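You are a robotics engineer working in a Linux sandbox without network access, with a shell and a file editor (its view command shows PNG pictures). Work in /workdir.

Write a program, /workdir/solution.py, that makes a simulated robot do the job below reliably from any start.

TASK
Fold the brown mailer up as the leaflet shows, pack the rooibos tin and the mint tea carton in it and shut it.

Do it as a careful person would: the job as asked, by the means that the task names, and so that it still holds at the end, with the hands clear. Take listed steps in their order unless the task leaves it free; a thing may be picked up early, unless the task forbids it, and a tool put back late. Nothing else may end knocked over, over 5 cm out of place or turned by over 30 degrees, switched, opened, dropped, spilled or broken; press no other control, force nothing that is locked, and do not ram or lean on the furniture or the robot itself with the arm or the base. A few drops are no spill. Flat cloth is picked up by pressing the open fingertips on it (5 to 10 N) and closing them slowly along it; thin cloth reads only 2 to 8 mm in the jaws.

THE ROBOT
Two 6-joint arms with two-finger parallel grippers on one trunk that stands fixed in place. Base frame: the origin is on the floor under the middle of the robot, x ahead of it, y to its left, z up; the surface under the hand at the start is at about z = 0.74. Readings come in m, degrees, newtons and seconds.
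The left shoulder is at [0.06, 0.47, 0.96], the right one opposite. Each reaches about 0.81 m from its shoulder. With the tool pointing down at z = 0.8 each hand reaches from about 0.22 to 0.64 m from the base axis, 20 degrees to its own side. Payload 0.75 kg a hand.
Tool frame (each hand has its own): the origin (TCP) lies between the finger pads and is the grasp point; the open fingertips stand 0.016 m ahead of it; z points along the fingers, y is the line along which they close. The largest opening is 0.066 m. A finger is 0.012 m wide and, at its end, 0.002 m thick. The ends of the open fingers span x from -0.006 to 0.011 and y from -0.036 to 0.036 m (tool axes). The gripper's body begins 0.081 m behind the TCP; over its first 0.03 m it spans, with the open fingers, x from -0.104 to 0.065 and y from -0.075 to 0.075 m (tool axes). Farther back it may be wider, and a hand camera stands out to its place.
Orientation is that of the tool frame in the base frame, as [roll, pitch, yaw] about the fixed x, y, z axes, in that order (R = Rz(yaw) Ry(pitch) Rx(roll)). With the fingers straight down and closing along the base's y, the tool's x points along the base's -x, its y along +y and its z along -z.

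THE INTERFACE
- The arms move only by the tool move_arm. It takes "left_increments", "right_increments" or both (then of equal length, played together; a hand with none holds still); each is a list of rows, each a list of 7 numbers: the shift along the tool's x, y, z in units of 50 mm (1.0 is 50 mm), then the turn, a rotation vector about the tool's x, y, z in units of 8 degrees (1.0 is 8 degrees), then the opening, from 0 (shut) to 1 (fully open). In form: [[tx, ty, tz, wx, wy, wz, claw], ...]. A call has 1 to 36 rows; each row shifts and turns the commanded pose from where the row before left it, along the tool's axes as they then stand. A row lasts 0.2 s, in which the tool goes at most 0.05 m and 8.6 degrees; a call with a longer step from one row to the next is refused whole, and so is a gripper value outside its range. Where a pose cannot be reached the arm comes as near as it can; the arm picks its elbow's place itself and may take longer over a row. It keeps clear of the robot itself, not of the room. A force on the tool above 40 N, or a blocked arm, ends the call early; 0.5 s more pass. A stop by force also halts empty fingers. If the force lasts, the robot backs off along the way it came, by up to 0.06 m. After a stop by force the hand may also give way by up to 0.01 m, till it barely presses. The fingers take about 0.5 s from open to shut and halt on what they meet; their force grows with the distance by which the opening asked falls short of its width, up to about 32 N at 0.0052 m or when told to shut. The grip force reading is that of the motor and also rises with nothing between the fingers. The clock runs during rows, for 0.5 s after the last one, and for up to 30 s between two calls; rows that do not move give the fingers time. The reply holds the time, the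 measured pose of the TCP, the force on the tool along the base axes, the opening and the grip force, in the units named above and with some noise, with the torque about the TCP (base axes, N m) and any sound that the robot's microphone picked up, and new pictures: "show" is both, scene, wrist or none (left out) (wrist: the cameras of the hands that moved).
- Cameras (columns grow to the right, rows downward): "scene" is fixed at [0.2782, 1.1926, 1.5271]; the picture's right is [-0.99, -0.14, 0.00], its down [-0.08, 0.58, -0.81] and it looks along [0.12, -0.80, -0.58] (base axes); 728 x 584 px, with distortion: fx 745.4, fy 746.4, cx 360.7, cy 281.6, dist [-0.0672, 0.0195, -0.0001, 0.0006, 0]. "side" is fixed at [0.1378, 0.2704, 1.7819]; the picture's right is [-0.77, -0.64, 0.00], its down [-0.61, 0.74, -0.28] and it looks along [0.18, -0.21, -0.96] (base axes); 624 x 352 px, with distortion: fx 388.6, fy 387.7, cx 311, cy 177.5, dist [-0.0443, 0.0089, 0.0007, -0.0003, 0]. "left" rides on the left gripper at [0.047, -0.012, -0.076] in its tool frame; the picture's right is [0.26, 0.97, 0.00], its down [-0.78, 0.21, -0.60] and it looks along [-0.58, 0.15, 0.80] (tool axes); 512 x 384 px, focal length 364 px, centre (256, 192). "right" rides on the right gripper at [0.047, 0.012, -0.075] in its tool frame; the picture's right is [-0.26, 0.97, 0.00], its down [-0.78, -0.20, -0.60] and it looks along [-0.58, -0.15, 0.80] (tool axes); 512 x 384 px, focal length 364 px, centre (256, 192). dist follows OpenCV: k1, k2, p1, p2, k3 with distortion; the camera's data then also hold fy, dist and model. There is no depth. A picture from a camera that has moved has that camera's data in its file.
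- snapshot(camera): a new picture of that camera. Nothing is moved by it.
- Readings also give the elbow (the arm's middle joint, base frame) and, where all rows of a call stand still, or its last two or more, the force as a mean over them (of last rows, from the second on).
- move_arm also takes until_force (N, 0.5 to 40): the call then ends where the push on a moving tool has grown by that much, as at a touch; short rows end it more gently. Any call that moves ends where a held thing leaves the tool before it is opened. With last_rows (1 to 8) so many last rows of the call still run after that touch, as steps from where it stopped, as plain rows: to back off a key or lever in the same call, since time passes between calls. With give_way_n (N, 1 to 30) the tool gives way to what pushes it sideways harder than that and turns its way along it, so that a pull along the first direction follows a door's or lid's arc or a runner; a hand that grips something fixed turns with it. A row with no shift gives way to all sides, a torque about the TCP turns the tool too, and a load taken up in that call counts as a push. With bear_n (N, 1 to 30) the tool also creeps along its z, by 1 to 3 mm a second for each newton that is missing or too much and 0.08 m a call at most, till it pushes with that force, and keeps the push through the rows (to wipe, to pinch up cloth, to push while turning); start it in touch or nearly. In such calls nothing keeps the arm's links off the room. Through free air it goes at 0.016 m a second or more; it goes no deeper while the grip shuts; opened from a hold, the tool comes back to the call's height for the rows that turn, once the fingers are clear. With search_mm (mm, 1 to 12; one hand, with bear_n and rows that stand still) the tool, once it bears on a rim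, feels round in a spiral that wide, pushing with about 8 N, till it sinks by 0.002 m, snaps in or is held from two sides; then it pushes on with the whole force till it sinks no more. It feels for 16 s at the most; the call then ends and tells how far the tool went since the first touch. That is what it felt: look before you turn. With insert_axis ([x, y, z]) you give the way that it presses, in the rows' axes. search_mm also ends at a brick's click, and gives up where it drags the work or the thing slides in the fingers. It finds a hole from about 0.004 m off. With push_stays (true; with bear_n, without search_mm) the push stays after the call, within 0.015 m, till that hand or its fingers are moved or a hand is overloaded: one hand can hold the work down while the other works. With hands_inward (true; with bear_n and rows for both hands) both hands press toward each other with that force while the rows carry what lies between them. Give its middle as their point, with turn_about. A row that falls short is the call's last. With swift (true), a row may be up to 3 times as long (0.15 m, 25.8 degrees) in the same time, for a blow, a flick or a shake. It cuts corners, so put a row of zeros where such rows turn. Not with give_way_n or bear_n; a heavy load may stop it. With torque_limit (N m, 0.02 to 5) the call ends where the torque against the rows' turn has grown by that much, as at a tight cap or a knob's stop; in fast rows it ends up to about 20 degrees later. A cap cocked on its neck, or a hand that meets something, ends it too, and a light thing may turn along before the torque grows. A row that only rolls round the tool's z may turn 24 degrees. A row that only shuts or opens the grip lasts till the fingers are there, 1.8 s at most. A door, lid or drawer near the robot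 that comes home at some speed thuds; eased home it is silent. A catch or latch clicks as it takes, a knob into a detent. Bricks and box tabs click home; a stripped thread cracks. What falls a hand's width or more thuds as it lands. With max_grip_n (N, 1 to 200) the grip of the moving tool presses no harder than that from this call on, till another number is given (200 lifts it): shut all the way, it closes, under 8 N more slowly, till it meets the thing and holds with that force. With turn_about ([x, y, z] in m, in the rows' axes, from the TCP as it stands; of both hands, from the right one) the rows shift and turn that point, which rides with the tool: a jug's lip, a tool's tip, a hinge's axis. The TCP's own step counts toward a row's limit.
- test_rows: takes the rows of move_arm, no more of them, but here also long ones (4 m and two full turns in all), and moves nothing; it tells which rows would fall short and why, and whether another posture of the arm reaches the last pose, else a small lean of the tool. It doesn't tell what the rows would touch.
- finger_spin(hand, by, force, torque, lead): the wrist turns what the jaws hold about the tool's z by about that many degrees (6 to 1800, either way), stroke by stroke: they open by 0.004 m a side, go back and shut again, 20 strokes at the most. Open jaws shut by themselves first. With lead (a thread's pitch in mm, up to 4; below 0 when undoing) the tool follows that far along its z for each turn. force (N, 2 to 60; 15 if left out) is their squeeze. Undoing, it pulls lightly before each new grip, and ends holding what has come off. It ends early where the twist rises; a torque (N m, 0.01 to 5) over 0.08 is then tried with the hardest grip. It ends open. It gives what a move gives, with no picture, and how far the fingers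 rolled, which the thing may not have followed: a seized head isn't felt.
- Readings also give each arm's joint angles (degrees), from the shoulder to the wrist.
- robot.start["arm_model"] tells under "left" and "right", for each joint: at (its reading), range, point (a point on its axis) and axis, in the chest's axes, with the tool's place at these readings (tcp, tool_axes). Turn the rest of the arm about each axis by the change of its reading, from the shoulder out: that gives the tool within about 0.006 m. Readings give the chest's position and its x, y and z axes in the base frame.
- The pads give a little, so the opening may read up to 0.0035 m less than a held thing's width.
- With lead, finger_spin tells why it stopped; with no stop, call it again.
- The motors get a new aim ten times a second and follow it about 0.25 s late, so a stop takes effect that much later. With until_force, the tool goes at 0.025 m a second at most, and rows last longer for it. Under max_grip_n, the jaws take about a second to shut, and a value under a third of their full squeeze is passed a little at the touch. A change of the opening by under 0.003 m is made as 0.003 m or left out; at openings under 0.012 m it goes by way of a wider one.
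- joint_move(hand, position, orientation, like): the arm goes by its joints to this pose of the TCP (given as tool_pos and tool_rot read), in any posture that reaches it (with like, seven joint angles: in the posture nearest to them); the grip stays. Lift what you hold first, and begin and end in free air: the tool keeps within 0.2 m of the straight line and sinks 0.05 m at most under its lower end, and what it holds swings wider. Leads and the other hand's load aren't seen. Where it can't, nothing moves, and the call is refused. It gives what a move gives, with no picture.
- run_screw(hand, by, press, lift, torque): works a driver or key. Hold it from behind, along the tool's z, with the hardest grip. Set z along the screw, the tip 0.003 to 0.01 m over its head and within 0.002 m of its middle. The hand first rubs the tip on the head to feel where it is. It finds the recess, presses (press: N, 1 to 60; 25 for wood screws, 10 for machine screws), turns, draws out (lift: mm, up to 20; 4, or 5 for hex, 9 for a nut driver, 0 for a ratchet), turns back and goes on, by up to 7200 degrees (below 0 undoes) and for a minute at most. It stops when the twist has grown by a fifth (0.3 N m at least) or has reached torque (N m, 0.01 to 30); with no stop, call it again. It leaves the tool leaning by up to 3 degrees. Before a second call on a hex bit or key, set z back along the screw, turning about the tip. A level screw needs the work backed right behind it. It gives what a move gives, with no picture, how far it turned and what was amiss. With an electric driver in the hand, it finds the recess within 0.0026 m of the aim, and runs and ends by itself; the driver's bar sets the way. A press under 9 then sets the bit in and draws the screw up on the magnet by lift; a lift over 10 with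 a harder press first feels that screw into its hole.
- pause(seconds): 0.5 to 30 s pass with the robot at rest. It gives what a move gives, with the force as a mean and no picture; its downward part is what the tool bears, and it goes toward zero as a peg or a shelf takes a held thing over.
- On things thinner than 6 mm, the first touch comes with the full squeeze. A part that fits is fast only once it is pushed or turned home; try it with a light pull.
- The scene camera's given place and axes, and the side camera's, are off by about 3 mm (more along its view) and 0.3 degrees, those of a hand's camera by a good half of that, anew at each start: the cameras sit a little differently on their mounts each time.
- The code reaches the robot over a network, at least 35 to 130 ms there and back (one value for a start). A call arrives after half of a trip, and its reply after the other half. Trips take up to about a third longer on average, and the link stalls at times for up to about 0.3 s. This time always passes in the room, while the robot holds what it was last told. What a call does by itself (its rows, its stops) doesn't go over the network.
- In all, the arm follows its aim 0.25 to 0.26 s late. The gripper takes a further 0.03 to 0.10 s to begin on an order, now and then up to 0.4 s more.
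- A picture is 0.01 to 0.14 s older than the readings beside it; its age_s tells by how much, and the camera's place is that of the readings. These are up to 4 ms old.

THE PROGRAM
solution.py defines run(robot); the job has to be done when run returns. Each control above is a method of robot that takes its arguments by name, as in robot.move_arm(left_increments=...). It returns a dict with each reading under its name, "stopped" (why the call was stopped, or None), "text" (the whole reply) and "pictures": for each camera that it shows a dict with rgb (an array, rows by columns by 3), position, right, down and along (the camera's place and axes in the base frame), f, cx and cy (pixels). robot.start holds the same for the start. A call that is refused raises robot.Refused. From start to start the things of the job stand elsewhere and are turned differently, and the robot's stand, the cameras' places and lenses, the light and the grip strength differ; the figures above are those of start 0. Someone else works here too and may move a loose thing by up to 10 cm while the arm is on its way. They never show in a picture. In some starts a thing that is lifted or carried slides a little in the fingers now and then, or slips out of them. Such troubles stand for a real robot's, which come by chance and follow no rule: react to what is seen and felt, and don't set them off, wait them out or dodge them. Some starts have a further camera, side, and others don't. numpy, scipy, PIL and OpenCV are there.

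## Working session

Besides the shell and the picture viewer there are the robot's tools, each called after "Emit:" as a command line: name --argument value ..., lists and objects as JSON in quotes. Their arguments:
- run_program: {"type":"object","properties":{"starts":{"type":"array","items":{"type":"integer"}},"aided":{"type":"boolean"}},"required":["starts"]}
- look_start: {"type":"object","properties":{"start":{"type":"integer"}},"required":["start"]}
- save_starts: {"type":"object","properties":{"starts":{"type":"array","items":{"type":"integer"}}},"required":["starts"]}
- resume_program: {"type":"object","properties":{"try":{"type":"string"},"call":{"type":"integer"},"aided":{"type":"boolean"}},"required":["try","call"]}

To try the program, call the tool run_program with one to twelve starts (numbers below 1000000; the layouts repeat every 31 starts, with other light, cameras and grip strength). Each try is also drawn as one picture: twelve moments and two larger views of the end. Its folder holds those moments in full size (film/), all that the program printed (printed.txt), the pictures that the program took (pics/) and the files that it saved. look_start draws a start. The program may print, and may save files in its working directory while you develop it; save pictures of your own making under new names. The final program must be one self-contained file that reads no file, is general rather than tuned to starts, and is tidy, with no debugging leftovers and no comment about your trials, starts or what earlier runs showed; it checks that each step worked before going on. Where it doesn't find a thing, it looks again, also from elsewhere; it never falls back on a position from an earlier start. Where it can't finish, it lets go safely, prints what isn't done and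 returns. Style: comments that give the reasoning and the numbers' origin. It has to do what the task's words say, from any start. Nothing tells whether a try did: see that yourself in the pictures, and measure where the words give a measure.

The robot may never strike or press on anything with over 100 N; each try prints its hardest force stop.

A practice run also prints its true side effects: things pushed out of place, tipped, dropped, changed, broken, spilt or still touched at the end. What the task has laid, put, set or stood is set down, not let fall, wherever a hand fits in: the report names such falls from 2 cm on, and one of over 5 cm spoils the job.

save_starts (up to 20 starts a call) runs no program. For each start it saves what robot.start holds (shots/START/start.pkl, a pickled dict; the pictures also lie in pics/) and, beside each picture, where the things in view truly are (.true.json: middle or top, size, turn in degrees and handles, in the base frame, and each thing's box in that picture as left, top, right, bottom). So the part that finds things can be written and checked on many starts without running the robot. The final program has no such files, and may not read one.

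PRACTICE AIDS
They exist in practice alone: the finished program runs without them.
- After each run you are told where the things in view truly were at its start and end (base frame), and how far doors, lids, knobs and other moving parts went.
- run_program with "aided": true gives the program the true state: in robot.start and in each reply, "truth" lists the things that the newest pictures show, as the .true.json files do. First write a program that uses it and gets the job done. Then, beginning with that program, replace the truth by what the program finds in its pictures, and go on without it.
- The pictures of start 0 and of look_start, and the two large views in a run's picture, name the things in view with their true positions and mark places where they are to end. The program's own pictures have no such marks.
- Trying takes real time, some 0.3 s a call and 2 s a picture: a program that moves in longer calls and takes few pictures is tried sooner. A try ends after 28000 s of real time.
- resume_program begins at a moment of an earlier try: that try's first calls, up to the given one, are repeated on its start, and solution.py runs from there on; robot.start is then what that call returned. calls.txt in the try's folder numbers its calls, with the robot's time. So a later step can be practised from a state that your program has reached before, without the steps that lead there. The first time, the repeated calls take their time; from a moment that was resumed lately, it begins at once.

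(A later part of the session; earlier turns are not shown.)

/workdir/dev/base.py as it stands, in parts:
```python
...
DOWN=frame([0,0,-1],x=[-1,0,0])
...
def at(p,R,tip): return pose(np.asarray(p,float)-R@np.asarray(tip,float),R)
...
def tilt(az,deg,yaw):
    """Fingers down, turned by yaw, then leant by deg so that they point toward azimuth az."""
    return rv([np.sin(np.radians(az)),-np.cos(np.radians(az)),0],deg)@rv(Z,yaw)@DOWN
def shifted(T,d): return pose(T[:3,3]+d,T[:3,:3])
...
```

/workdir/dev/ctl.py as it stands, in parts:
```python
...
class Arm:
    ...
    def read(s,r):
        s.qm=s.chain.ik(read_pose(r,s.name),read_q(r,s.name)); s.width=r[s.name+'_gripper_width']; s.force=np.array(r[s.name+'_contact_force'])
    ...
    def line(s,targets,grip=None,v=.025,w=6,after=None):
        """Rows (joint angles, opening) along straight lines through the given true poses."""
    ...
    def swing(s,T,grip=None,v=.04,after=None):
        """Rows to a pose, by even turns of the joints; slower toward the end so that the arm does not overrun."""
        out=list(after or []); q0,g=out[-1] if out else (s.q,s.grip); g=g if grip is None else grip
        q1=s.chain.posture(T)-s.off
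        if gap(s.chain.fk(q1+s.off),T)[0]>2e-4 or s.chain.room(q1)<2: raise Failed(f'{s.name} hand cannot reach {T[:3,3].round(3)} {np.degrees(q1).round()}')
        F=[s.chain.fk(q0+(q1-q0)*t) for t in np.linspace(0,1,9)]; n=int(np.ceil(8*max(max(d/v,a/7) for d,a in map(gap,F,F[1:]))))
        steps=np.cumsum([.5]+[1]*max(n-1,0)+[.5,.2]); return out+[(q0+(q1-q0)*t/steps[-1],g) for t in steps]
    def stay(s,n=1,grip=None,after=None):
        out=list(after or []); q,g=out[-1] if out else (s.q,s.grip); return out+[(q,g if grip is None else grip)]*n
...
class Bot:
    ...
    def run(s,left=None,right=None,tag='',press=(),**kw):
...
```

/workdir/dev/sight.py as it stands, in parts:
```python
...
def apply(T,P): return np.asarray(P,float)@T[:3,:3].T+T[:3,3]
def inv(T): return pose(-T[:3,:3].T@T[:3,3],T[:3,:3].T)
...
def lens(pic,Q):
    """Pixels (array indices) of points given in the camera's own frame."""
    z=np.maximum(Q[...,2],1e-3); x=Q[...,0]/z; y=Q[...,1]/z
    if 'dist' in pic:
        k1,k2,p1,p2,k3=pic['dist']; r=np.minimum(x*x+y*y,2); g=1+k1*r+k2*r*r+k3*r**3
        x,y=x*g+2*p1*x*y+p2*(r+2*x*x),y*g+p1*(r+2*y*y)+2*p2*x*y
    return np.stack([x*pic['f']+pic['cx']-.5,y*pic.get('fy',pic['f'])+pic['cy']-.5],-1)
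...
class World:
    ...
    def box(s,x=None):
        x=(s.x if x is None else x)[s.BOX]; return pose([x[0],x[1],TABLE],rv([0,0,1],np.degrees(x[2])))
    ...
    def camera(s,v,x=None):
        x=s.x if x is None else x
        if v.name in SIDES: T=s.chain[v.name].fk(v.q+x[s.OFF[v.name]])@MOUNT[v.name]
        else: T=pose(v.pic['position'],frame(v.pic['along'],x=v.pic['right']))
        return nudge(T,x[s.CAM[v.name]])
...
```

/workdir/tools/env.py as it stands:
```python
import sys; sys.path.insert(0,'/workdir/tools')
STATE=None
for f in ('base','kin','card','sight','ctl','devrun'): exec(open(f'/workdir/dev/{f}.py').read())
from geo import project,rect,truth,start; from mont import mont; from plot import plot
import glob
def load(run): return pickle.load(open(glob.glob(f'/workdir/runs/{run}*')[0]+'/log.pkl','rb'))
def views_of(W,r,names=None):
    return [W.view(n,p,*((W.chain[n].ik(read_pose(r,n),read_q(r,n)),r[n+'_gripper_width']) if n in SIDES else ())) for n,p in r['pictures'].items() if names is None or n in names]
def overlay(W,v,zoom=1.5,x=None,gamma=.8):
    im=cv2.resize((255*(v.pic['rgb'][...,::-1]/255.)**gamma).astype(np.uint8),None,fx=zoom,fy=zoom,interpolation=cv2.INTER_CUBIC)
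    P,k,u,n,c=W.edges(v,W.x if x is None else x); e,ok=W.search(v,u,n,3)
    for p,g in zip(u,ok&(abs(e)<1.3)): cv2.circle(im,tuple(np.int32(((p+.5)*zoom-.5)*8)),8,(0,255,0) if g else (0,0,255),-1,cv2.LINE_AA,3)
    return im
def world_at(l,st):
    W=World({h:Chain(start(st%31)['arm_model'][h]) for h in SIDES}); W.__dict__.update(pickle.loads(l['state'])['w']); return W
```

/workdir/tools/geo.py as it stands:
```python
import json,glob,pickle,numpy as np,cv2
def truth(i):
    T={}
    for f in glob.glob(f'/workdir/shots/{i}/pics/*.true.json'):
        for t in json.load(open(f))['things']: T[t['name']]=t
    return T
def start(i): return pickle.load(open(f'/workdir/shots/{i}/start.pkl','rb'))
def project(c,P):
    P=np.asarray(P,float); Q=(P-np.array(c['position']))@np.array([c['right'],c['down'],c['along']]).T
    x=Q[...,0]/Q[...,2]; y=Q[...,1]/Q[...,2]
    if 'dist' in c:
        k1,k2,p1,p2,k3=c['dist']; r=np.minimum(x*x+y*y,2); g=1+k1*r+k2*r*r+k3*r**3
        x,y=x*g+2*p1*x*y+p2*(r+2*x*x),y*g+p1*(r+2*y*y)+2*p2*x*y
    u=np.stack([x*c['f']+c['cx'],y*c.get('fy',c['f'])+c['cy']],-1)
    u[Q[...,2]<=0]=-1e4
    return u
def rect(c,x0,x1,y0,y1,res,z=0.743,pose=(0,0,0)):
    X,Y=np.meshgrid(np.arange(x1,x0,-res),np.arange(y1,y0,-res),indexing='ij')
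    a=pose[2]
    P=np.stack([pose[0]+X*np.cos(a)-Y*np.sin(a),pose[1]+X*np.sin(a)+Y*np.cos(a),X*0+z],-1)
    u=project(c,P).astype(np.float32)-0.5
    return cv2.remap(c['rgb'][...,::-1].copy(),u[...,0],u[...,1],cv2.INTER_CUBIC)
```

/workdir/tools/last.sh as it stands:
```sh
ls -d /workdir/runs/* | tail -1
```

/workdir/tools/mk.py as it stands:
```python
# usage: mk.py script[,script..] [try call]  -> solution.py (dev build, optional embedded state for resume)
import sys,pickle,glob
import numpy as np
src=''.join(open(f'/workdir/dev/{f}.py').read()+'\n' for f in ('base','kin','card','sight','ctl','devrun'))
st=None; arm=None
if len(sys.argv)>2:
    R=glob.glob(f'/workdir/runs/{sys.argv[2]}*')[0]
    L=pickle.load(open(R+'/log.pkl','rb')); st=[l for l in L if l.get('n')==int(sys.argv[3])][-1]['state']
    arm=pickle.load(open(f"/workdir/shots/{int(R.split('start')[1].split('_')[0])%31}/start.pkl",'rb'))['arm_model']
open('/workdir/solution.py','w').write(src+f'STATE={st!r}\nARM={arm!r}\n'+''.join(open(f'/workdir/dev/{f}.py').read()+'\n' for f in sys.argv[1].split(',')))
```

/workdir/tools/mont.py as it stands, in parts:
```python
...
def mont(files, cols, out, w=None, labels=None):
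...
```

Emit:
resume_program --try "013_start23" --call 6 --aided true

```text
start 23: the program ran to its end; ended at 55 s after 25 calls; force stops 0; side effects: mailer is still touched; picture: runs/014_start23/film.png
truly, at the start (base frame, m): brown mailer middle [0.354, 0.008, 0.741], turned -88.0 degrees; rooibos tin middle [0.506, 0.273, 0.749], turned -129.0 degrees; brown mailer inside top [0.358, 0.008, 0.743], turned -88.0 degrees; mint tea carton middle [0.276, -0.292, 0.749], turned -69.0 degrees; brown mailer left outer wall middle [0.351, 0.138, 0.741], turned to -0.0 degrees (shut 90.0, open 0.0); brown mailer left wall top middle [0.35, 0.173, 0.741], turned to 0.0 degrees (shut 90.0, open 0.0); brown mailer left inner wall middle [0.349, 0.207, 0.741], turned to 0.0 degrees (shut 90.0, open 0.0); brown mailer left front ear middle [0.265, 0.126, 0.741], turned to -0.0 degrees (shut 90.0, open 0.0); brown mailer right wall top middle [0.359, -0.156, 0.741], turned to 0.0 degrees (shut 90.0, open 0.0); brown mailer right front ear middle [0.271, -0.114, 0.741], turned to -0.0 degrees (shut 90.0, open 0.0); brown mailer right outer wall middle [0.358, -0.122, 0.741], turned to -0.0 degrees (shut 90.0, open 0.0); brown mailer right inner wall middle [0.36, -0.191, 0.741], turned to 0.0 degrees (shut 90.0, open 0.0); brown mailer left back ear middle [0.438, 0.131, 0.741], turned to 0.0 degrees (shut 90.0, open 0.0); brown mailer right back ear middle [0.444, -0.109, 0.741], turned to 0.0 degrees (shut 90.0, open 0.0); brown mailer front wall middle [0.267, 0.006, 0.741], turned to 0.0 degrees (shut 90.0, open 0.0); brown mailer back wall middle [0.443, 0.011, 0.741], turned to -0.0 degrees (shut 90.0, open 0.0)
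truly, at the end (base frame, m): brown mailer middle [0.357, 0.007, 0.741], turned -88.0 degrees; rooibos tin middle [0.506, 0.273, 0.749], turned -129.0 degrees; brown mailer inside top [0.361, 0.007, 0.743], turned -88.0 degrees; mint tea carton middle [0.276, -0.292, 0.749], turned -69.0 degrees; brown mailer back wall middle [0.445, 0.01, 0.741], turned to 0.0 degrees (shut 90.0, open 0.0); brown mailer front wall middle [0.269, 0.004, 0.742], turned to 0.0 degrees (shut 90.0, open 0.0); brown mailer right inner wall middle [0.364, -0.192, 0.742], turned to 0.1 degrees (shut 90.0, open 0.0); brown mailer left outer wall middle [0.352, 0.137, 0.742], turned to 0.0 degrees (shut 90.0, open 0.0); brown mailer right wall top middle [0.363, -0.158, 0.742], turned to -0.1 degrees (shut 90.0, open 0.0); brown mailer left back ear middle [0.439, 0.13, 0.742], turned to 0.0 degrees (shut 90.0, open 0.0); brown mailer right outer wall middle [0.361, -0.123, 0.742], turned to 0.0 degrees (shut 90.0, open 0.0); brown mailer left front ear middle [0.266, 0.124, 0.742], turned to 0.0 degrees (shut 90.0, open 0.0); brown mailer left wall top middle [0.351, 0.172, 0.742], turned to -0.0 degrees (shut 90.0, open 0.0); brown mailer right front ear middle [0.274, -0.116, 0.742], turned to -0.0 degrees (shut 90.0, open 0.0); brown mailer right back ear middle [0.448, -0.11, 0.741], turned to 0.0 degrees (shut 90.0, open 0.0); brown mailer lid middle [0.531, 0.013, 0.742], turned to -0.0 degrees (shut 90.0, open 0.0)
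truly, parts that move: brown mailer left outer wall turns from 90 (shut) to 0 (open) degrees: -0 at the start, -0 to -0 on the way, 0 at the end; brown mailer left wall top turns from 90 (shut) to 0 (open) degrees: 0 at the start, 0 to 0 on the way, -0 at the end; brown mailer left inner wall turns from 90 (shut) to 0 (open) degrees: 0 at the start, 0 to 0 on the way, 0 at the end; brown mailer left front ear turns from 90 (shut) to 0 (open) degrees: -0 at the start, -0 to -0 on the way, 0 at the end; brown mailer right wall top turns from 90 (shut) to 0 (open) degrees: 0 at the start, -0.1 to 5.8 on the way, -0.1 at the end; brown mailer right front ear turns from 90 (shut) to 0 (open) degrees: -0 at the start, -0 to -0 on the way, -0 at the end; brown mailer right outer wall turns from 90 (shut) to 0 (open) degrees: -0 at the start, -0 to 5.7 on the way, 0 at the end; brown mailer right inner wall turns from 90 (shut) to 0 (open) degrees: 0 at the start, 0 to 5.4 on the way, 0.1 at the end
```

```bash
cd /workdir && R=$(sh tools/last.sh); echo $R; cat $R/out.txt | cut -c1-170 | head -70
```

```text
/workdir/runs/014_start23
#7  l t=24 [ 3.7 28.7 32.4] err [ 0.7 -1.3  1. ] 0.4d F [-6. 10.  3.] w 0.0 
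#7  r t=24 [   3.6 -211.1   44.4] err [0.6 1.2 2.3] 0.4d F [ 7.  4. -6.] w 66.0 
#8 hold l t=25 [ 4.3 27.8 24.4] err [ 1.3 -2.2  2. ] 0.5d F [-5.  8.  4.] w 0.0 
#9 hold l t=26 [ 3.9 28.2 20.8] err [ 0.9 -1.8  1.4] 0.4d F [-8. 11.  3.] w 0.0 
#10 hold l t=26 [ 4.3 27.6 19.1] err [ 1.3 -2.4  2.7] 0.6d F [-6.  8.  3.] w 0.0 
#11 hold l t=27 [ 4.2 27.7 17.2] err [ 1.2 -2.3  3.8] 0.5d F [-7. 11.  7.] w 0.0 
#12 hold l t=28 [ 4.4 27.2 17.2] err [ 1.4 -2.8  5.8] 0.6d F [-8. 12.  7.] w 0.0 
#13 down r t=29 [   3.6 -212.5   34.6] err [ 0.6 -0.2  0.5] 0.3d F [-6. -5.  5.] w 66.0 
     tip [   0.5 -238.2    4.4]
#14 down r t=30 [   2.9 -210.4   32.3] err [-0.1  1.9  0.3] 0.3d F [-6. -5.  4.] w 66.0 
     tip [  -0.3 -236.     2.2]
#15 down r t=31 [   2.3 -212.6   30.6] err [-0.7 -0.3 -0.5] 0.1d F [1. 1. 3.] w 66.0 
     tip [  -0.7 -238.2    0.5]
#16 down r t=32 [   2.5 -212.5   29.3] err [-0.5 -0.2 -0.7] 0.3d F [-8. -4.  4.] w 66.0 
     tip [  -0.5 -238.2   -0.8]
#17 down r t=33 [   3.1 -211.9   29.6] err [0.1 0.4 0.5] 0.2d F [-5. -6.  7.] w 66.0 
     tip [   0.1 -237.5   -0.6]
#18 down r t=34 [   3.2 -211.7   29.5] err [0.2 0.6 1.4] 0.2d F [-7. -7.  9.] w 66.0 
     tip [   0.2 -237.3   -0.7]
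#19 up r t=35 [   4.2 -210.2   33.2] err [1.2 2.1 2.6] 0.5d F [-1. -2. -6.] w 66.0 
    TRUE box [0.355, 0.007, 0.741] 2.0 tilt 0 
     tip [   1.3 -233.     4.2]
#20 in r t=36 [   2.7 -207.8   31.7] err [-0.3  0.2  0.9] 0.1d F [-6. -4.  4.] w 66.0 
     tip [  -0.3 -230.8    2.9]
#21 in r t=36 [   2.5 -207.5   30.3] err [-0.5 -1.5 -0.5] 0.2d F [-6. -6.  4.] w 66.0 
     tip [  -0.5 -230.5    1.5]
#22 in r t=38 [   3.3 -207.1   29.1] err [ 0.3 -3.  -1.7] 0.5d F [ -8. -10.   5.] w 66.0 
     tip [   0.1 -230.2    0.4]
#23 in r t=38 [   4.3 -206.6   28.9] err [ 1.3 -3.6 -1.9] 0.4d F [-10. -12.   5.] w 66.0 
     tip [   1.  -229.7    0.2]
#24 arc5 r t=40 [   4.2 -205.8   41.3] err [ 1.2 -3.5 -0.6] 0.4d F [ 0. -5. -6.] w 66.0 
    TRUE box [0.356, 0.007, 0.741] 2.0 tilt 0 innerR=4 outerR=2 topR=4
#25 arc10 r t=41 [   5.7 -203.3   54.3] err [ 2.7 -2.4  1.3] 0.4d F [-0. -4. -7.] w 66.0 
    TRUE box [0.356, 0.007, 0.741] 2.0 tilt 0 innerR=5 outerR=6 topR=6
#26 arc15 r t=43 [   2.5 -197.2   65.7] err [-0.5  1.2  1.9] 0.4d F [-1. -1. -6.] w 66.0 
    TRUE box [0.356, 0.007, 0.741] 2.0 tilt 0 
#27 arc20 r t=44 [   2.3 -194.4   75.6] err [-0.7  0.7  1.2] 0.5d F [-1. -1. -6.] w 66.0 
    TRUE box [0.357, 0.007, 0.741] 2.0 tilt 0 
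#28 arc30 r t=46 [   1.8 -185.    96.1] err [-1.2  0.8  1.5] 0.4d F [-2. -1. -7.] w 66.0 
    TRUE box [0.357, 0.007, 0.741] 2.0 tilt 0 
#29 arc40 r t=48 [   2.  -172.7  113.9] err [-1.   0.3  1.1] 0.3d F [-1. -1. -7.] w 66.0 
    TRUE box [0.357, 0.007, 0.741] 2.0 tilt 0 
#30 free r t=50 [   1.6 -206.   104.7] err [-1.4 -0.8 -1.2] 0.4d F [1. 1. 4.] w 66.0 
    TRUE box [0.357, 0.007, 0.741] 2.0 tilt 0 
#31 free r t=54 [   1.9 -204.6  104.8] err [-1.1  0.6 -1. ] 0.5d F [-6. -4.  1.] w 66.0 
    TRUE box [0.357, 0.007, 0.741] 2.0 tilt 0 
```

```bash
cd /workdir && cat > dev/e9.py <<'EOF'
TIP=np.array([.003,0,.0164])
def job(b):
    L,R=b.left,b.right; B=b.W.box()
    Rr=tilt(90,12,0); IN=lambda w:np.array([.003,-w/2,.0164])
    tip=lambda:print('     tip',(apply(inv(B)@R.now,IN(R.width))*1e3).round(1),b.r['right_grasp_force'])
    b.run(left=L.swing(B@at([0,.03,.015],DOWN,TIP),0),right=R.swing(B@at([0,-.233,.012],Rr,IN(.056)),.85))
    for z in (.003,-.003,-.007): b.run(left=L.line(B@at([0,.03,z],DOWN,TIP),v=.005),tag='hold',press=['left'])
    for z in (.003,0,-.001):
        b.run(right=R.line(B@at([0,-.233,z],Rr,IN(.056)),v=.005),tag='down'); tip()
    b.run(right=R.stay(1,0),max_grip_n=4,tag='close',show='both'); tip()
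    b.run(right=R.stay(3,0),tag='close',show='both'); tip()
    arc=lambda a,r=.064:B@at([0,-.1646-r*np.cos(np.radians(a)),.001+r*np.sin(np.radians(a))],Rr,IN(.046))
    for a in (5,10,20,30,40,50):
        b.run(right=R.line([arc(a-4),arc(a)],v=.005),tag=f'arc{a}',show='both'); tip()
    b.run(right=R.stay(3,1),tag='free',show='both')
    b.run(right=R.line(shifted(R.aim,[0,-.015,.01]),v=.01),tag='free',show='both')
    b.run(right=R.stay(20),tag='free',show='both')
EOF
python3 tools/mk.py e9 013 6
cat > tools/o.sh <<'EOF'
R=$(sh /workdir/tools/last.sh); echo $R; cut -c1-${2:-170} $R/out.txt | tail -n ${1:-70}
EOF
```

```text
(no output)
```

Emit:
resume_program --try "013_start23" --call 6 --aided true

```text
start 23: the program ran to its end; ended at 53 s after 18 calls; force stops 0; side effects: mailer is still touched; picture: runs/015_start23/film.png
truly, at the start (base frame, m): brown mailer middle [0.354, 0.008, 0.741], turned -88.0 degrees; rooibos tin middle [0.506, 0.273, 0.749], turned -129.0 degrees; brown mailer inside top [0.358, 0.008, 0.743], turned -88.0 degrees; mint tea carton middle [0.276, -0.292, 0.749], turned -69.0 degrees; brown mailer left outer wall middle [0.351, 0.138, 0.741], turned to -0.0 degrees (shut 90.0, open 0.0); brown mailer left wall top middle [0.35, 0.173, 0.741], turned to 0.0 degrees (shut 90.0, open 0.0); brown mailer left inner wall middle [0.349, 0.207, 0.741], turned to 0.0 degrees (shut 90.0, open 0.0); brown mailer left front ear middle [0.265, 0.126, 0.741], turned to -0.0 degrees (shut 90.0, open 0.0); brown mailer right wall top middle [0.359, -0.156, 0.741], turned to 0.0 degrees (shut 90.0, open 0.0); brown mailer right front ear middle [0.271, -0.114, 0.741], turned to -0.0 degrees (shut 90.0, open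 0.0); brown mailer right outer wall middle [0.358, -0.122, 0.741], turned to -0.0 degrees (shut 90.0, open 0.0); brown mailer right inner wall middle [0.36, -0.191, 0.741], turned to 0.0 degrees (shut 90.0, open 0.0); brown mailer left back ear middle [0.438, 0.131, 0.741], turned to 0.0 degrees (shut 90.0, open 0.0); brown mailer right back ear middle [0.444, -0.109, 0.741], turned to 0.0 degrees (shut 90.0, open 0.0); brown mailer front wall middle [0.267, 0.006, 0.741], turned to 0.0 degrees (shut 90.0, open 0.0); brown mailer back wall middle [0.443, 0.011, 0.741], turned to -0.0 degrees (shut 90.0, open 0.0)
truly, at the end (base frame, m): brown mailer middle [0.358, 0.009, 0.741], turned -88.0 degrees; rooibos tin middle [0.506, 0.273, 0.749], turned -129.0 degrees; brown mailer inside top [0.362, 0.009, 0.743], turned -88.0 degrees; mint tea carton middle [0.276, -0.292, 0.749], turned -69.0 degrees; brown mailer right inner wall middle [0.364, -0.188, 0.755], turned to 13.0 degrees (shut 90.0, open 0.0); brown mailer right wall top middle [0.363, -0.156, 0.742], turned to 9.4 degrees (shut 90.0, open 0.0); brown mailer back wall middle [0.446, 0.012, 0.742], turned to 0.0 degrees (shut 90.0, open 0.0); brown mailer front wall middle [0.27, 0.006, 0.742], turned to 0.1 degrees (shut 90.0, open 0.0); brown mailer left outer wall middle [0.354, 0.139, 0.742], turned to 0.1 degrees (shut 90.0, open 0.0); brown mailer right outer wall middle [0.362, -0.121, 0.742], turned to 0.2 degrees (shut 90.0, open 0.0); brown mailer left back ear middle [0.44, 0.131, 0.742], turned to 0.0 degrees (shut 90.0, open 0.0); brown mailer left front ear middle [0.267, 0.126, 0.742], turned to 0.0 degrees (shut 90.0, open 0.0); brown mailer left wall top middle [0.352, 0.174, 0.742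], turned to -0.0 degrees (shut 90.0, open 0.0); brown mailer right front ear middle [0.275, -0.114, 0.742], turned to 0.0 degrees (shut 90.0, open 0.0); brown mailer right back ear middle [0.448, -0.108, 0.742], turned to 0.0 degrees (shut 90.0, open 0.0); brown mailer lid middle [0.532, 0.014, 0.742], turned to -0.0 degrees (shut 90.0, open 0.0)
truly, parts that move: brown mailer left outer wall turns from 90 (shut) to 0 (open) degrees: -0 at the start, -0 to 0.1 on the way, 0.1 at the end; brown mailer left wall top turns from 90 (shut) to 0 (open) degrees: 0 at the start, 0 to 0 on the way, -0 at the end; brown mailer left inner wall turns from 90 (shut) to 0 (open) degrees: 0 at the start, 0 to 0 on the way, -0 at the end; brown mailer left front ear turns from 90 (shut) to 0 (open) degrees: -0 at the start, -0 to -0 on the way, 0 at the end; brown mailer right wall top turns from 90 (shut) to 0 (open) degrees: 0 at the start, -0.1 to 29.1 on the way, 9.4 at the end; brown mailer right front ear turns from 90 (shut) to 0 (open) degrees: -0 at the start, -0 to -0 on the way, 0 at the end; brown mailer right outer wall turns from 90 (shut) to 0 (open) degrees: -0 at the start, -0 to 2.5 on the way, 0.2 at the end; brown mailer right inner wall turns from 90 (shut) to 0 (open) degrees: 0 at the start, -0.1 to 35.7 on the way, 13 at the end
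```

```bash
sh /workdir/tools/o.sh
```

```text
/workdir/runs/015_start23
#7  l t=24 [ 3.6 27.9 32.5] err [ 0.6 -2.1  1.1] 0.4d F [-8. 12.  2.] w 0.0 
#7  r t=24 [   3.8 -207.8   36.1] err [0.8 1.2 2.3] 0.5d F [ 7.  5. -5.] w 55.9 
#8 hold l t=25 [ 3.9 27.6 21.9] err [ 0.9 -2.4  2.5] 0.3d F [-6.  8.  4.] w 0.0 
#9 hold l t=26 [ 4.  27.3 16.9] err [ 1.  -2.7  3.5] 0.3d F [-8. 12.  6.] w 0.0 
#10 hold l t=27 [ 4.4 26.5 16.9] err [ 1.4 -3.5  7.5] 0.5d F [-7.  9. 11.] w 0.0 
#11 down r t=28 [  -0.3 -208.6   23.6] err [-3.3  0.4 -1.3] 0.6d F [ 0. -1.  3.] w 55.9 
     tip [  -3.4 -232.5    1.7] 0.0
#12 down r t=29 [   1.3 -208.3   21.6] err [-1.7  0.7 -0.2] 0.3d F [-9. -6.  6.] w 56.2 
     tip [  -1.9 -232.3   -0.3] 0.2
#13 down r t=30 [   1.7 -208.1   21.6] err [-1.3  0.9  0.8] 0.5d F [-13.  -9.  10.] w 56.4 
     tip [  -1.6 -232.2   -0.3] 1.1
#14 close r t=36 [   6.2 -212.6   19.7] err [ 3.2 -3.6 -1.1] 0.2d F [ 1. -6.  6.] w 37.4 
    TRUE box [0.357, 0.009, 0.741] 2.0 tilt 0 
     tip [   3.2 -227.5   -0.2] 2.7
#15 close r t=37 [   6.  -212.4   22.8] err [ 3.  -3.3  2. ] 0.1d F [ 9. -1. -5.] w 37.9 
    TRUE box [0.357, 0.009, 0.741] 2.0 tilt 0 outerR=2
     tip [   3.  -227.5    2.9] 3.9
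#16 arc5 r t=39 [   4.5 -213.9   27.3] err [ 1.5 -4.6 -0.1] 0.3d F [ 8. -1. -7.] w 33.6 
    TRUE box [0.357, 0.009, 0.741] 2.0 tilt 0 innerR=1 outerR=2 topR=1
     tip [   1.5 -227.     7.8] 2.7
#17 arc10 r t=40 [   4.6 -213.5   31. ] err [ 1.6 -5.  -1.9] 0.5d F [-2. -8. -5.] w 33.6 
    TRUE box [0.357, 0.009, 0.741] 2.0 tilt 0 innerR=3 outerR=2 topR=3
     tip [   1.5 -226.7   11.5] 3.3
#18 arc20 r t=41 [   4.5 -210.8   43.2] err [ 1.5 -5.1 -0.5] 0.4d F [-1. -8. -7.] w 33.6 
    TRUE box [0.357, 0.009, 0.741] 2.0 tilt 0 innerR=8 outerR=2 topR=9
     tip [   1.4 -223.9   23.8] 3.0
#19 arc30 r t=43 [   4.7 -205.7   54.9] err [ 1.7 -4.8  1.1] 0.3d F [ -1. -10.  -5.] w 33.6 
    TRUE box [0.357, 0.009, 0.741] 2.0 tilt 0 innerR=14 outerR=2 topR=14
     tip [   1.5 -218.8   35.4] 2.6
#20 arc40 r t=44 [   4.6 -197.6   66.6] err [ 1.6 -3.   3.6] 0.1d F [-2. -8. -2.] w 26.2 
    TRUE box [0.357, 0.009, 0.741] 2.0 tilt 0 innerR=20 topR=28
     tip [   1.6 -207.    47.8] 2.6
#21 arc50 r t=46 [   4.5 -187.    76.4] err [ 1.5 -0.3  5.5] 0.3d F [-4. -5. -1.] w 17.8 
    TRUE box [0.357, 0.009, 0.741] 2.0 tilt 0 innerR=36 topR=29
     tip [   1.6 -192.3   58.5] 1.1
#22 free r t=48 [   1.5 -185.3   68.1] err [-1.5  1.4 -2.8] 0.5d F [1. 0. 4.] w 65.5 
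    TRUE box [0.358, 0.009, 0.741] 2.0 tilt 0 innerR=13 topR=9
#23 free r t=49 [   2.8 -200.2   82.9] err [0.3 1.5 2.1] 0.3d F [ 7.  6. -5.] w 65.5 
    TRUE box [0.358, 0.009, 0.741] 2.0 tilt 0 innerR=13 topR=9
#24 free r t=53 [   2.2 -202.5   78.5] err [-0.3 -0.8 -2.3] 0.5d F [-1.  0.  3.] w 65.5 
    TRUE box [0.358, 0.009, 0.741] 2.0 tilt 0 innerR=13 topR=9
```

```bash
cd /workdir && cat > tmp/t.py <<'EOF'
exec(open('/workdir/tools/env.py').read())
L=[l for l in load('013') if l['tag']=='cal']; W=world_at(L[-1],23); ims=[]
def draw(v,W):
    im=(255*(v.pic['rgb'][...,::-1]/255.)**.6).astype(np.uint8).copy(); I=inv(W.camera(v))
    for x,z,c in ((.1,.74,(255,0,0)),(.15,.74,(0,255,0)),(.2,.74,(0,0,255)),(.15,.8,(0,255,255))):
        Q=apply(I,[[x,y,z] for y in np.linspace(-.6,.7,40)]); u=lens(v.pic,Q[Q[:,2]>.03]); cv2.polylines(im,[np.int32(u)],False,c,1)
    return im
for l in (L[4],L[5]):
    for v in views_of(W,l['r']): ims.append(draw(v,W))
for v in views_of(W,start(23),['scene','side']): ims.append(draw(v,W))
mont(ims,3,'tmp/m.png',560)
EOF
python3 tmp/t.py
```

```text
(no output)
```

View /workdir/tmp/m.png

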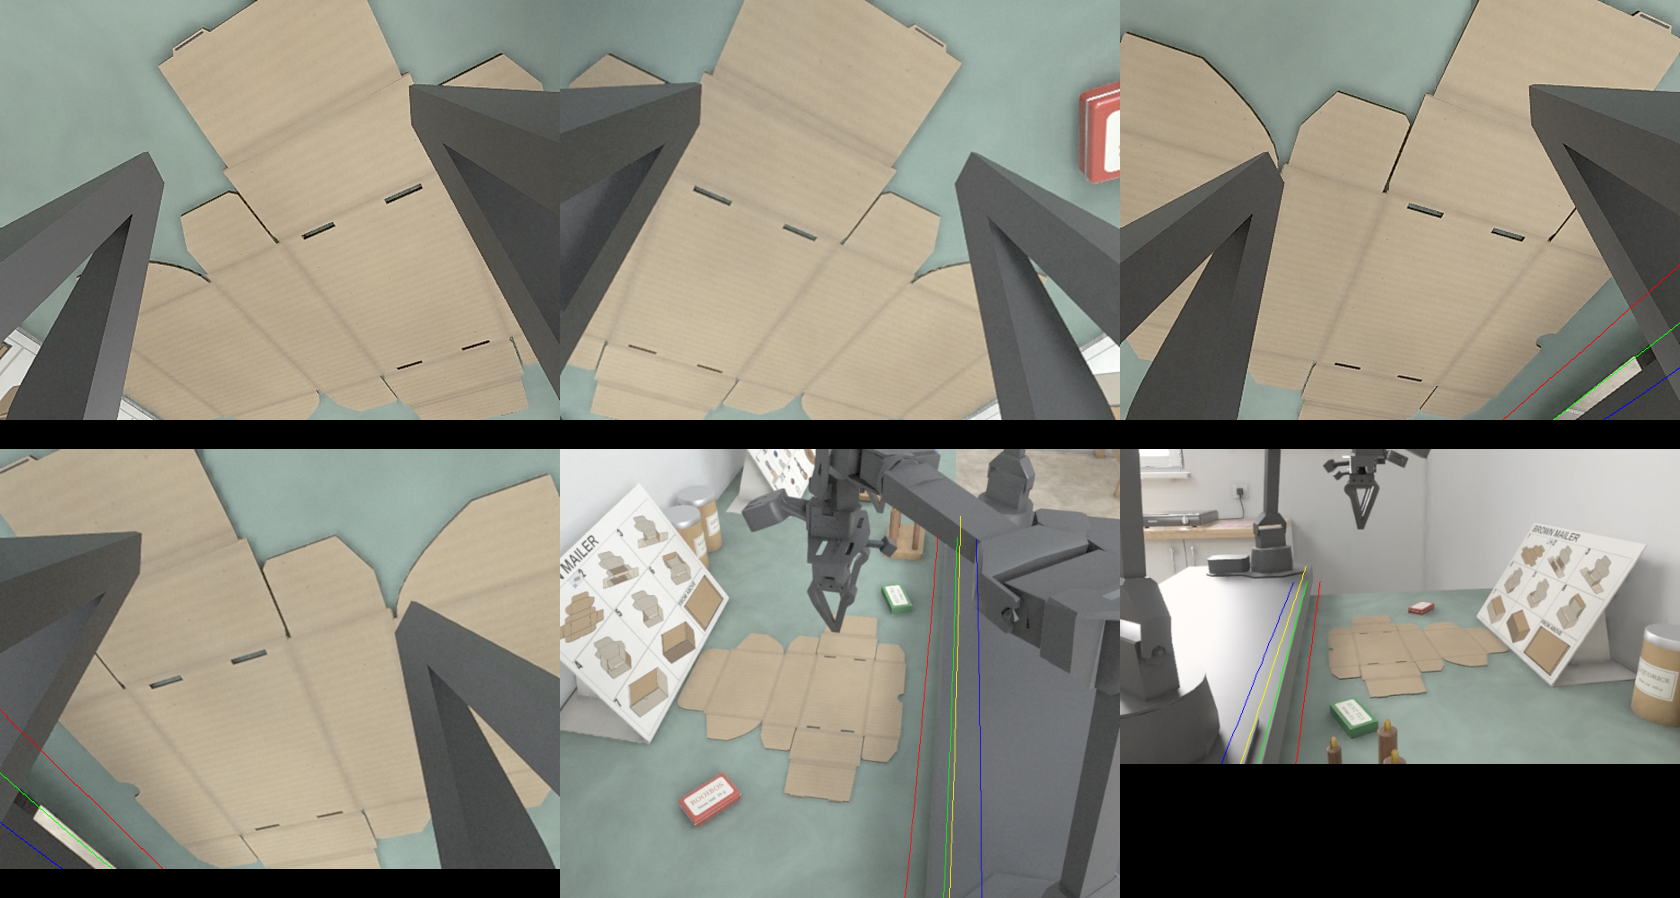

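```bash
cd /workdir && cat > tmp/t.py <<'EOF'
exec(open('/workdir/tools/env.py').read())
# profile along x of the fixed cameras' pictures, back-projected on z=0.833, for all starts
rows=[];info=[]
for i in range(0,31):
    S=start(i)
    for n in ('scene','side'):
        c=S['pictures'][n]; p=np.array(c['position']); xs=np.arange(.10,.26,.0005); ys=np.linspace(-.3,.3,40)
        P=np.stack([*np.meshgrid(xs,ys),np.full((40,len(xs)),.833)],-1); u=project(c,P).astype(np.float32)-.5
        im=cv2.remap(c['rgb'][...,::-1].copy(),u[...,0],u[...,1],cv2.INTER_LINEAR); rows.append(np.median(im,0)); info.append(((p[0]-.18)/(p[2]-.833)))
o=np.argsort(info); im=(255*(np.array(rows)[o]/255)**.5).astype(np.uint8); im=cv2.resize(im,None,fx=3,fy=12,interpolation=0)
for k,j in enumerate(o): cv2.putText(im,f'{info[j]:.2f}',(0,k*12+10),0,.35,(0,255,255))
for x in range(100,260,20): cv2.putText(im,str(x),((x-100)*6,22),0,.4,(0,0,255)); cv2.line(im,((x-100)*6,0),((x-100)*6,12),(0,0,255))
cv2.imwrite('tmp/m.png',im)
EOF
python3 tmp/t.py
```

```text
(no output)
```

View /workdir/tmp/m.png

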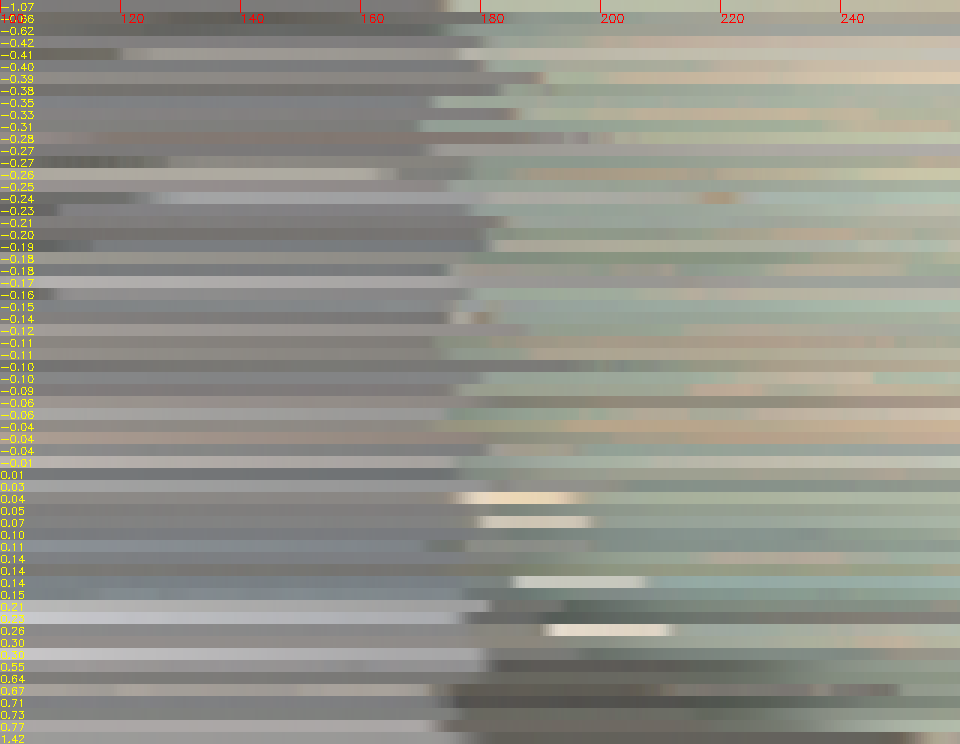

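```bash
cd /workdir
cat > dev/e9.py <<'EOF'
TIP=np.array([.003,0,.0164])
def job(b):
    L,R=b.left,b.right; B=b.W.box()
    Rr=tilt(90,12,0); IN=lambda w:np.array([.003,-w/2,.0164]); Rl=tilt(-90,20,-90)
    tip=lambda:print('     tip',(apply(inv(B)@R.now,IN(R.width))*1e3).round(1),b.r['right_grasp_force'])
    x=.082
    b.run(left=L.swing(B@at([.088,.075,.015],Rl,TIP),0),right=R.swing(B@at([x,-.151,.012],Rr,IN(.056)),.85))
    for z in (.003,-.003,-.006): b.run(left=L.line(B@at([.088,.075,z],Rl,TIP),v=.005),tag='hold',press=['left'])
    b.run(right=R.line([B@at([x,-.151,z],Rr,IN(.056)) for z in (.003,0,-.001)],v=.005),tag='down'); tip()
    b.run(right=R.stay(1,0),max_grip_n=4,tag='close',show='both'); tip()
    arc=lambda a,r,Rr,w:B@at([x,-.095-r*np.cos(np.radians(a)),.001+r*np.sin(np.radians(a))],Rr,IN(w))
    for a in (15,30,45):
        b.run(right=R.line([arc(k,.0516,Rr,.042) for k in range(a-12,a+1,3)],v=.005),tag=f'arc{a}',show='both'); tip()
    b.run(right=R.stay(3,1),tag='free',show='both',max_grip_n=200)
    R2=tilt(90,50,0)
    b.run(right=R.line([arc(30,.07,Rr,.066),arc(8,.065,R2,.066)],v=.01),tag='behind',show='both')
    b.run(right=R.line([arc(8,.047,R2,.066),arc(20,.042,R2,.066)],v=.005),tag='under',show='both')
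    last=20
    for a in (60,90,120,150,172):
        rot=lambda k:tilt(90,np.interp(k,[20,90],[50,25]),0)
        b.run(right=R.line([arc(k,.04,rot(k),.066) for k in range(last,a+1,6)],v=.008),tag=f'push{a}',show='both')
        if a==150: b.run(right=R.stay(30),tag='wait',show='both')
        last=int(a*.4)-6
        b.run(right=R.line([arc(k,.04,rot(k),.066) for k in range(a,last-1,-6)],v=.012),tag='free',show='both')
    b.run(right=R.stay(35),tag='free',show='both'); b.run(right=R.stay(35),tag='free',show='both')
EOF
python3 tools/mk.py e9 013 6
```

```text
(no output)
```

Emit:
resume_program --try "013_start23" --call 6 --aided true

```text
start 23: the program ran to its end; ended at 104 s after 25 calls; force stops 0; side effects: mailer back is still touched; picture: runs/016_start23/film.png
truly, at the start (base frame, m): brown mailer middle [0.354, 0.008, 0.741], turned -88.0 degrees; rooibos tin middle [0.506, 0.273, 0.749], turned -129.0 degrees; brown mailer inside top [0.358, 0.008, 0.743], turned -88.0 degrees; mint tea carton middle [0.276, -0.292, 0.749], turned -69.0 degrees; brown mailer left outer wall middle [0.351, 0.138, 0.741], turned to -0.0 degrees (shut 90.0, open 0.0); brown mailer left wall top middle [0.35, 0.173, 0.741], turned to 0.0 degrees (shut 90.0, open 0.0); brown mailer left inner wall middle [0.349, 0.207, 0.741], turned to 0.0 degrees (shut 90.0, open 0.0); brown mailer left front ear middle [0.265, 0.126, 0.741], turned to -0.0 degrees (shut 90.0, open 0.0); brown mailer right wall top middle [0.359, -0.156, 0.741], turned to 0.0 degrees (shut 90.0, open 0.0); brown mailer right front ear middle [0.271, -0.114, 0.741], turned to -0.0 degrees (shut 90.0, open 0.0); brown mailer right outer wall middle [0.358, -0.122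, 0.741], turned to -0.0 degrees (shut 90.0, open 0.0); brown mailer right inner wall middle [0.36, -0.191, 0.741], turned to 0.0 degrees (shut 90.0, open 0.0); brown mailer left back ear middle [0.438, 0.131, 0.741], turned to 0.0 degrees (shut 90.0, open 0.0); brown mailer right back ear middle [0.444, -0.109, 0.741], turned to 0.0 degrees (shut 90.0, open 0.0); brown mailer front wall middle [0.267, 0.006, 0.741], turned to 0.0 degrees (shut 90.0, open 0.0); brown mailer back wall middle [0.443, 0.011, 0.741], turned to -0.0 degrees (shut 90.0, open 0.0)
truly, at the end (base frame, m): brown mailer middle [0.36, 0.004, 0.742], turned -88.0 degrees; rooibos tin middle [0.506, 0.273, 0.749], turned -129.0 degrees; brown mailer inside top [0.364, 0.005, 0.743], turned -88.0 degrees; mint tea carton middle [0.276, -0.292, 0.749], turned -69.0 degrees; brown mailer right back ear middle [0.45, -0.085, 0.766], turned to 94.5 degrees (shut 90.0, open 0.0); brown mailer left back ear middle [0.443, 0.128, 0.742], turned to 0.1 degrees (shut 90.0, open 0.0); brown mailer back wall middle [0.449, 0.008, 0.741], turned to -0.0 degrees (shut 90.0, open 0.0); brown mailer left lid wing middle [0.531, 0.121, 0.742], turned to 0.1 degrees (shut 90.0, open 0.0); brown mailer left outer wall middle [0.356, 0.134, 0.742], turned to 0.0 degrees (shut 90.0, open 0.0); brown mailer right outer wall middle [0.365, -0.125, 0.742], turned to -0.0 degrees (shut 90.0, open 0.0); brown mailer lid middle [0.535, 0.011, 0.741], turned to 0.0 degrees (shut 90.0, open 0.0); brown mailer right lid wing middle [0.539, -0.099, 0.742], turned to 0.1 degrees (shut 90.0, open 0.0); brown mailer right wall top middle [0.367, -0.16, 0.742], turned to -0.0 degrees (shut 90.0, open 0.0); brown mailer left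 wall top middle [0.354, 0.169, 0.742], turned to -0.0 degrees (shut 90.0, open 0.0); brown mailer right inner wall middle [0.368, -0.195, 0.742], turned to -0.0 degrees (shut 90.0, open 0.0); brown mailer left inner wall middle [0.353, 0.203, 0.742], turned to -0.0 degrees (shut 90.0, open 0.0)
truly, parts that move: brown mailer left outer wall turns from 90 (shut) to 0 (open) degrees: -0 at the start, -0 to -0 on the way, 0 at the end; brown mailer left wall top turns from 90 (shut) to 0 (open) degrees: 0 at the start, 0 to 0 on the way, -0 at the end; brown mailer left inner wall turns from 90 (shut) to 0 (open) degrees: 0 at the start, 0 to 0 on the way, -0 at the end; brown mailer left front ear turns from 90 (shut) to 0 (open) degrees: -0 at the start, -0 to -0 on the way, -0 at the end; brown mailer right wall top turns from 90 (shut) to 0 (open) degrees: 0 at the start, 0 to 0 on the way, -0 at the end; brown mailer right front ear turns from 90 (shut) to 0 (open) degrees: -0 at the start, -0 to -0 on the way, -0 at the end; brown mailer right outer wall turns from 90 (shut) to 0 (open) degrees: -0 at the start, -0 to -0 on the way, -0 at the end; brown mailer right inner wall turns from 90 (shut) to 0 (open) degrees: 0 at the start, 0 to 0 on the way, -0 at the end
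```

```bash
sh /workdir/tools/o.sh
```

```text
/workdir/runs/016_start23
#7  l t=24 [88.  76.1 32.4] err [-0.  -1.7  0.9] 0.2d F [-7.  6.  3.] w 0.0 
#7  r t=24 [  83.3 -126.    33.4] err [-1.7  1.  -0.5] 0.6d F [-0. -1.  2.] w 55.9 
#8 hold l t=25 [87.6 75.5 20.8] err [-0.4 -2.3  1.3] 0.2d F [-7.  6.  4.] w 0.0 
#9 hold l t=26 [89.  74.2 19.3] err [ 1.  -3.6  5.9] 0.7d F [-10.   8.   9.] w 0.0 
#10 hold l t=27 [89.9 73.3 19.2] err [ 1.9 -4.4  8.8] 0.8d F [-10.   8.  10.] w 0.0 
#11 down r t=28 [  84.  -127.5   21.4] err [-1.  -0.5  0.6] 0.5d F [ 0. -0.  6.] w 55.9 
     tip [  80.8 -151.4   -0.3] 0.2
#12 close r t=34 [  86.  -134.1   19. ] err [ 1.  -7.1 -1.9] 1.1d F [-6. -8.  9.] w 34.6 
    TRUE box [0.357, 0.006, 0.742] 1.0 tilt 0 
     tip [  82.6 -147.7   -0.5] 2.9
#13 arc15 r t=36 [  87.4 -134.6   32.1] err [ 2.4 -6.8 -2.7] 0.8d F [-2. -9. -5.] w 29.0 
    TRUE box [0.358, 0.006, 0.742] 2.0 tilt 0 bearR=16
     tip [  84.3 -145.5   13.2] 2.1
#14 arc30 r t=38 [  89.6 -126.8   54.1] err [ 4.6 -4.3  6.9] 0.5d F [-2. -6.  0.] w 18.7 
    TRUE box [0.359, 0.006, 0.742] 2.0 tilt 0 bearR=45
     tip [  86.7 -132.7   36.1] 2.2
#15 arc45 r t=40 [  88.2 -112.8   67.2] err [3.2 1.6 9.3] 1.0d F [-4. -4. -4.] w 0.0 
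    TRUE box [0.36, 0.006, 0.742] 2.0 tilt 0 bearR=38
     tip [  85.4 -109.3   51.2] 13.7
#16 free r t=41 [  83.7 -112.3   57.4] err [-1.3  2.  -0.4] 0.3d F [3. 2. 3.] w 65.5 
    TRUE box [0.36, 0.005, 0.742] 2.0 tilt 0 bearR=32
#17 behind r t=43 [  84.2 -150.1   45.3] err [-0.8  0.6 -0.6] 0.4d F [2. 2. 3.] w 65.5 
    TRUE box [0.36, 0.005, 0.742] 2.0 tilt 0 bearR=32
#18 under r t=45 [  83.8 -124.    53.3] err [-1.2  1.9  2.1] 0.3d F [-3. -2. -6.] w 65.5 
    TRUE box [0.36, 0.005, 0.742] 2.0 tilt 0 bearR=32
#19 push60 r t=48 [  84.1 -101.8   68. ] err [-0.9 -0.8  0.8] 0.3d F [-1. -1. -6.] w 65.8 
    TRUE box [0.36, 0.005, 0.742] 2.0 tilt 0 bearR=59
#20 free r t=50 [  84.  -123.8   48.5] err [-1.   0.5 -0.7] 0.7d F [1. 0. 3.] w 65.5 
    TRUE box [0.36, 0.005, 0.742] 2.0 tilt 0 bearR=32
#21 push90 r t=53 [ 84.9 -73.7  69.1] err [-0.1 -1.6 -0.7] 0.3d F [-11. -10.   1.] w 65.8 
    TRUE box [0.36, 0.005, 0.742] 2.0 tilt 0 bearR=91
#22 free r t=56 [  83.5 -118.6   56.7] err [-1.5  0.2  0.5] 0.2d F [2. 2. 4.] w 65.5 
    TRUE box [0.36, 0.005, 0.742] 2.0 tilt 0 bearR=45
#23 push120 r t=60 [ 83.8 -54.6  65. ] err [-1.2 -2.6  0.5] 0.3d F [-6. -7.  2.] w 65.8 
    TRUE box [0.36, 0.005, 0.742] 2.0 tilt 0 bearR=119
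#24 free r t=63 [  83.8 -110.7   62.7] err [-1.2  0.6  0.6] 0.2d F [1. 3. 2.] w 65.5 
    TRUE box [0.36, 0.005, 0.742] 2.0 tilt 0 bearR=61
#25 push150 r t=68 [ 84.4 -38.5  51.2] err [-0.6 -1.1  1.4] 0.4d F [ -9. -10.   4.] w 65.5 
    TRUE box [0.36, 0.005, 0.742] 2.0 tilt 0 bearR=150
#26 wait r t=75 [ 85.3 -36.   51.6] err [0.3 1.4 1.7] 0.5d F [-7. -8.  2.] w 65.8 
    TRUE box [0.36, 0.005, 0.742] 2.0 tilt 0 bearR=151
#27 free r t=79 [  85.2 -102.6   68.3] err [ 0.2 -0.1  1.7] 0.3d F [11.  8. -4.] w 65.5 
    TRUE box [0.36, 0.005, 0.742] 2.0 tilt 0 bearR=89
#28 push172 r t=84 [ 85.7 -31.6  41.2] err [0.7 1.3 3. ] 0.2d F [-4. -5.  4.] w 65.5 
    TRUE box [0.36, 0.005, 0.742] 2.0 tilt 0 bearR=167
#29 free r t=88 [ 85.2 -94.7  71.6] err [ 0.2 -0.1  2.5] 0.1d F [11.  7. -4.] w 65.5 
    TRUE box [0.36, 0.005, 0.742] 2.0 tilt 0 bearR=94
#30 free r t=96 [ 84.2 -95.9  68.3] err [-0.8 -1.4 -0.8] 0.2d F [-0. -0.  3.] w 65.5 
    TRUE box [0.36, 0.005, 0.742] 2.0 tilt 0 bearR=94
#31 free r t=104 [ 84.4 -94.   68.6] err [-0.6  0.5 -0.4] 0.1d F [-6. -4.  2.] w 65.5 
    TRUE box [0.36, 0.004, 0.742] 2.0 tilt 0 bearR=94
```

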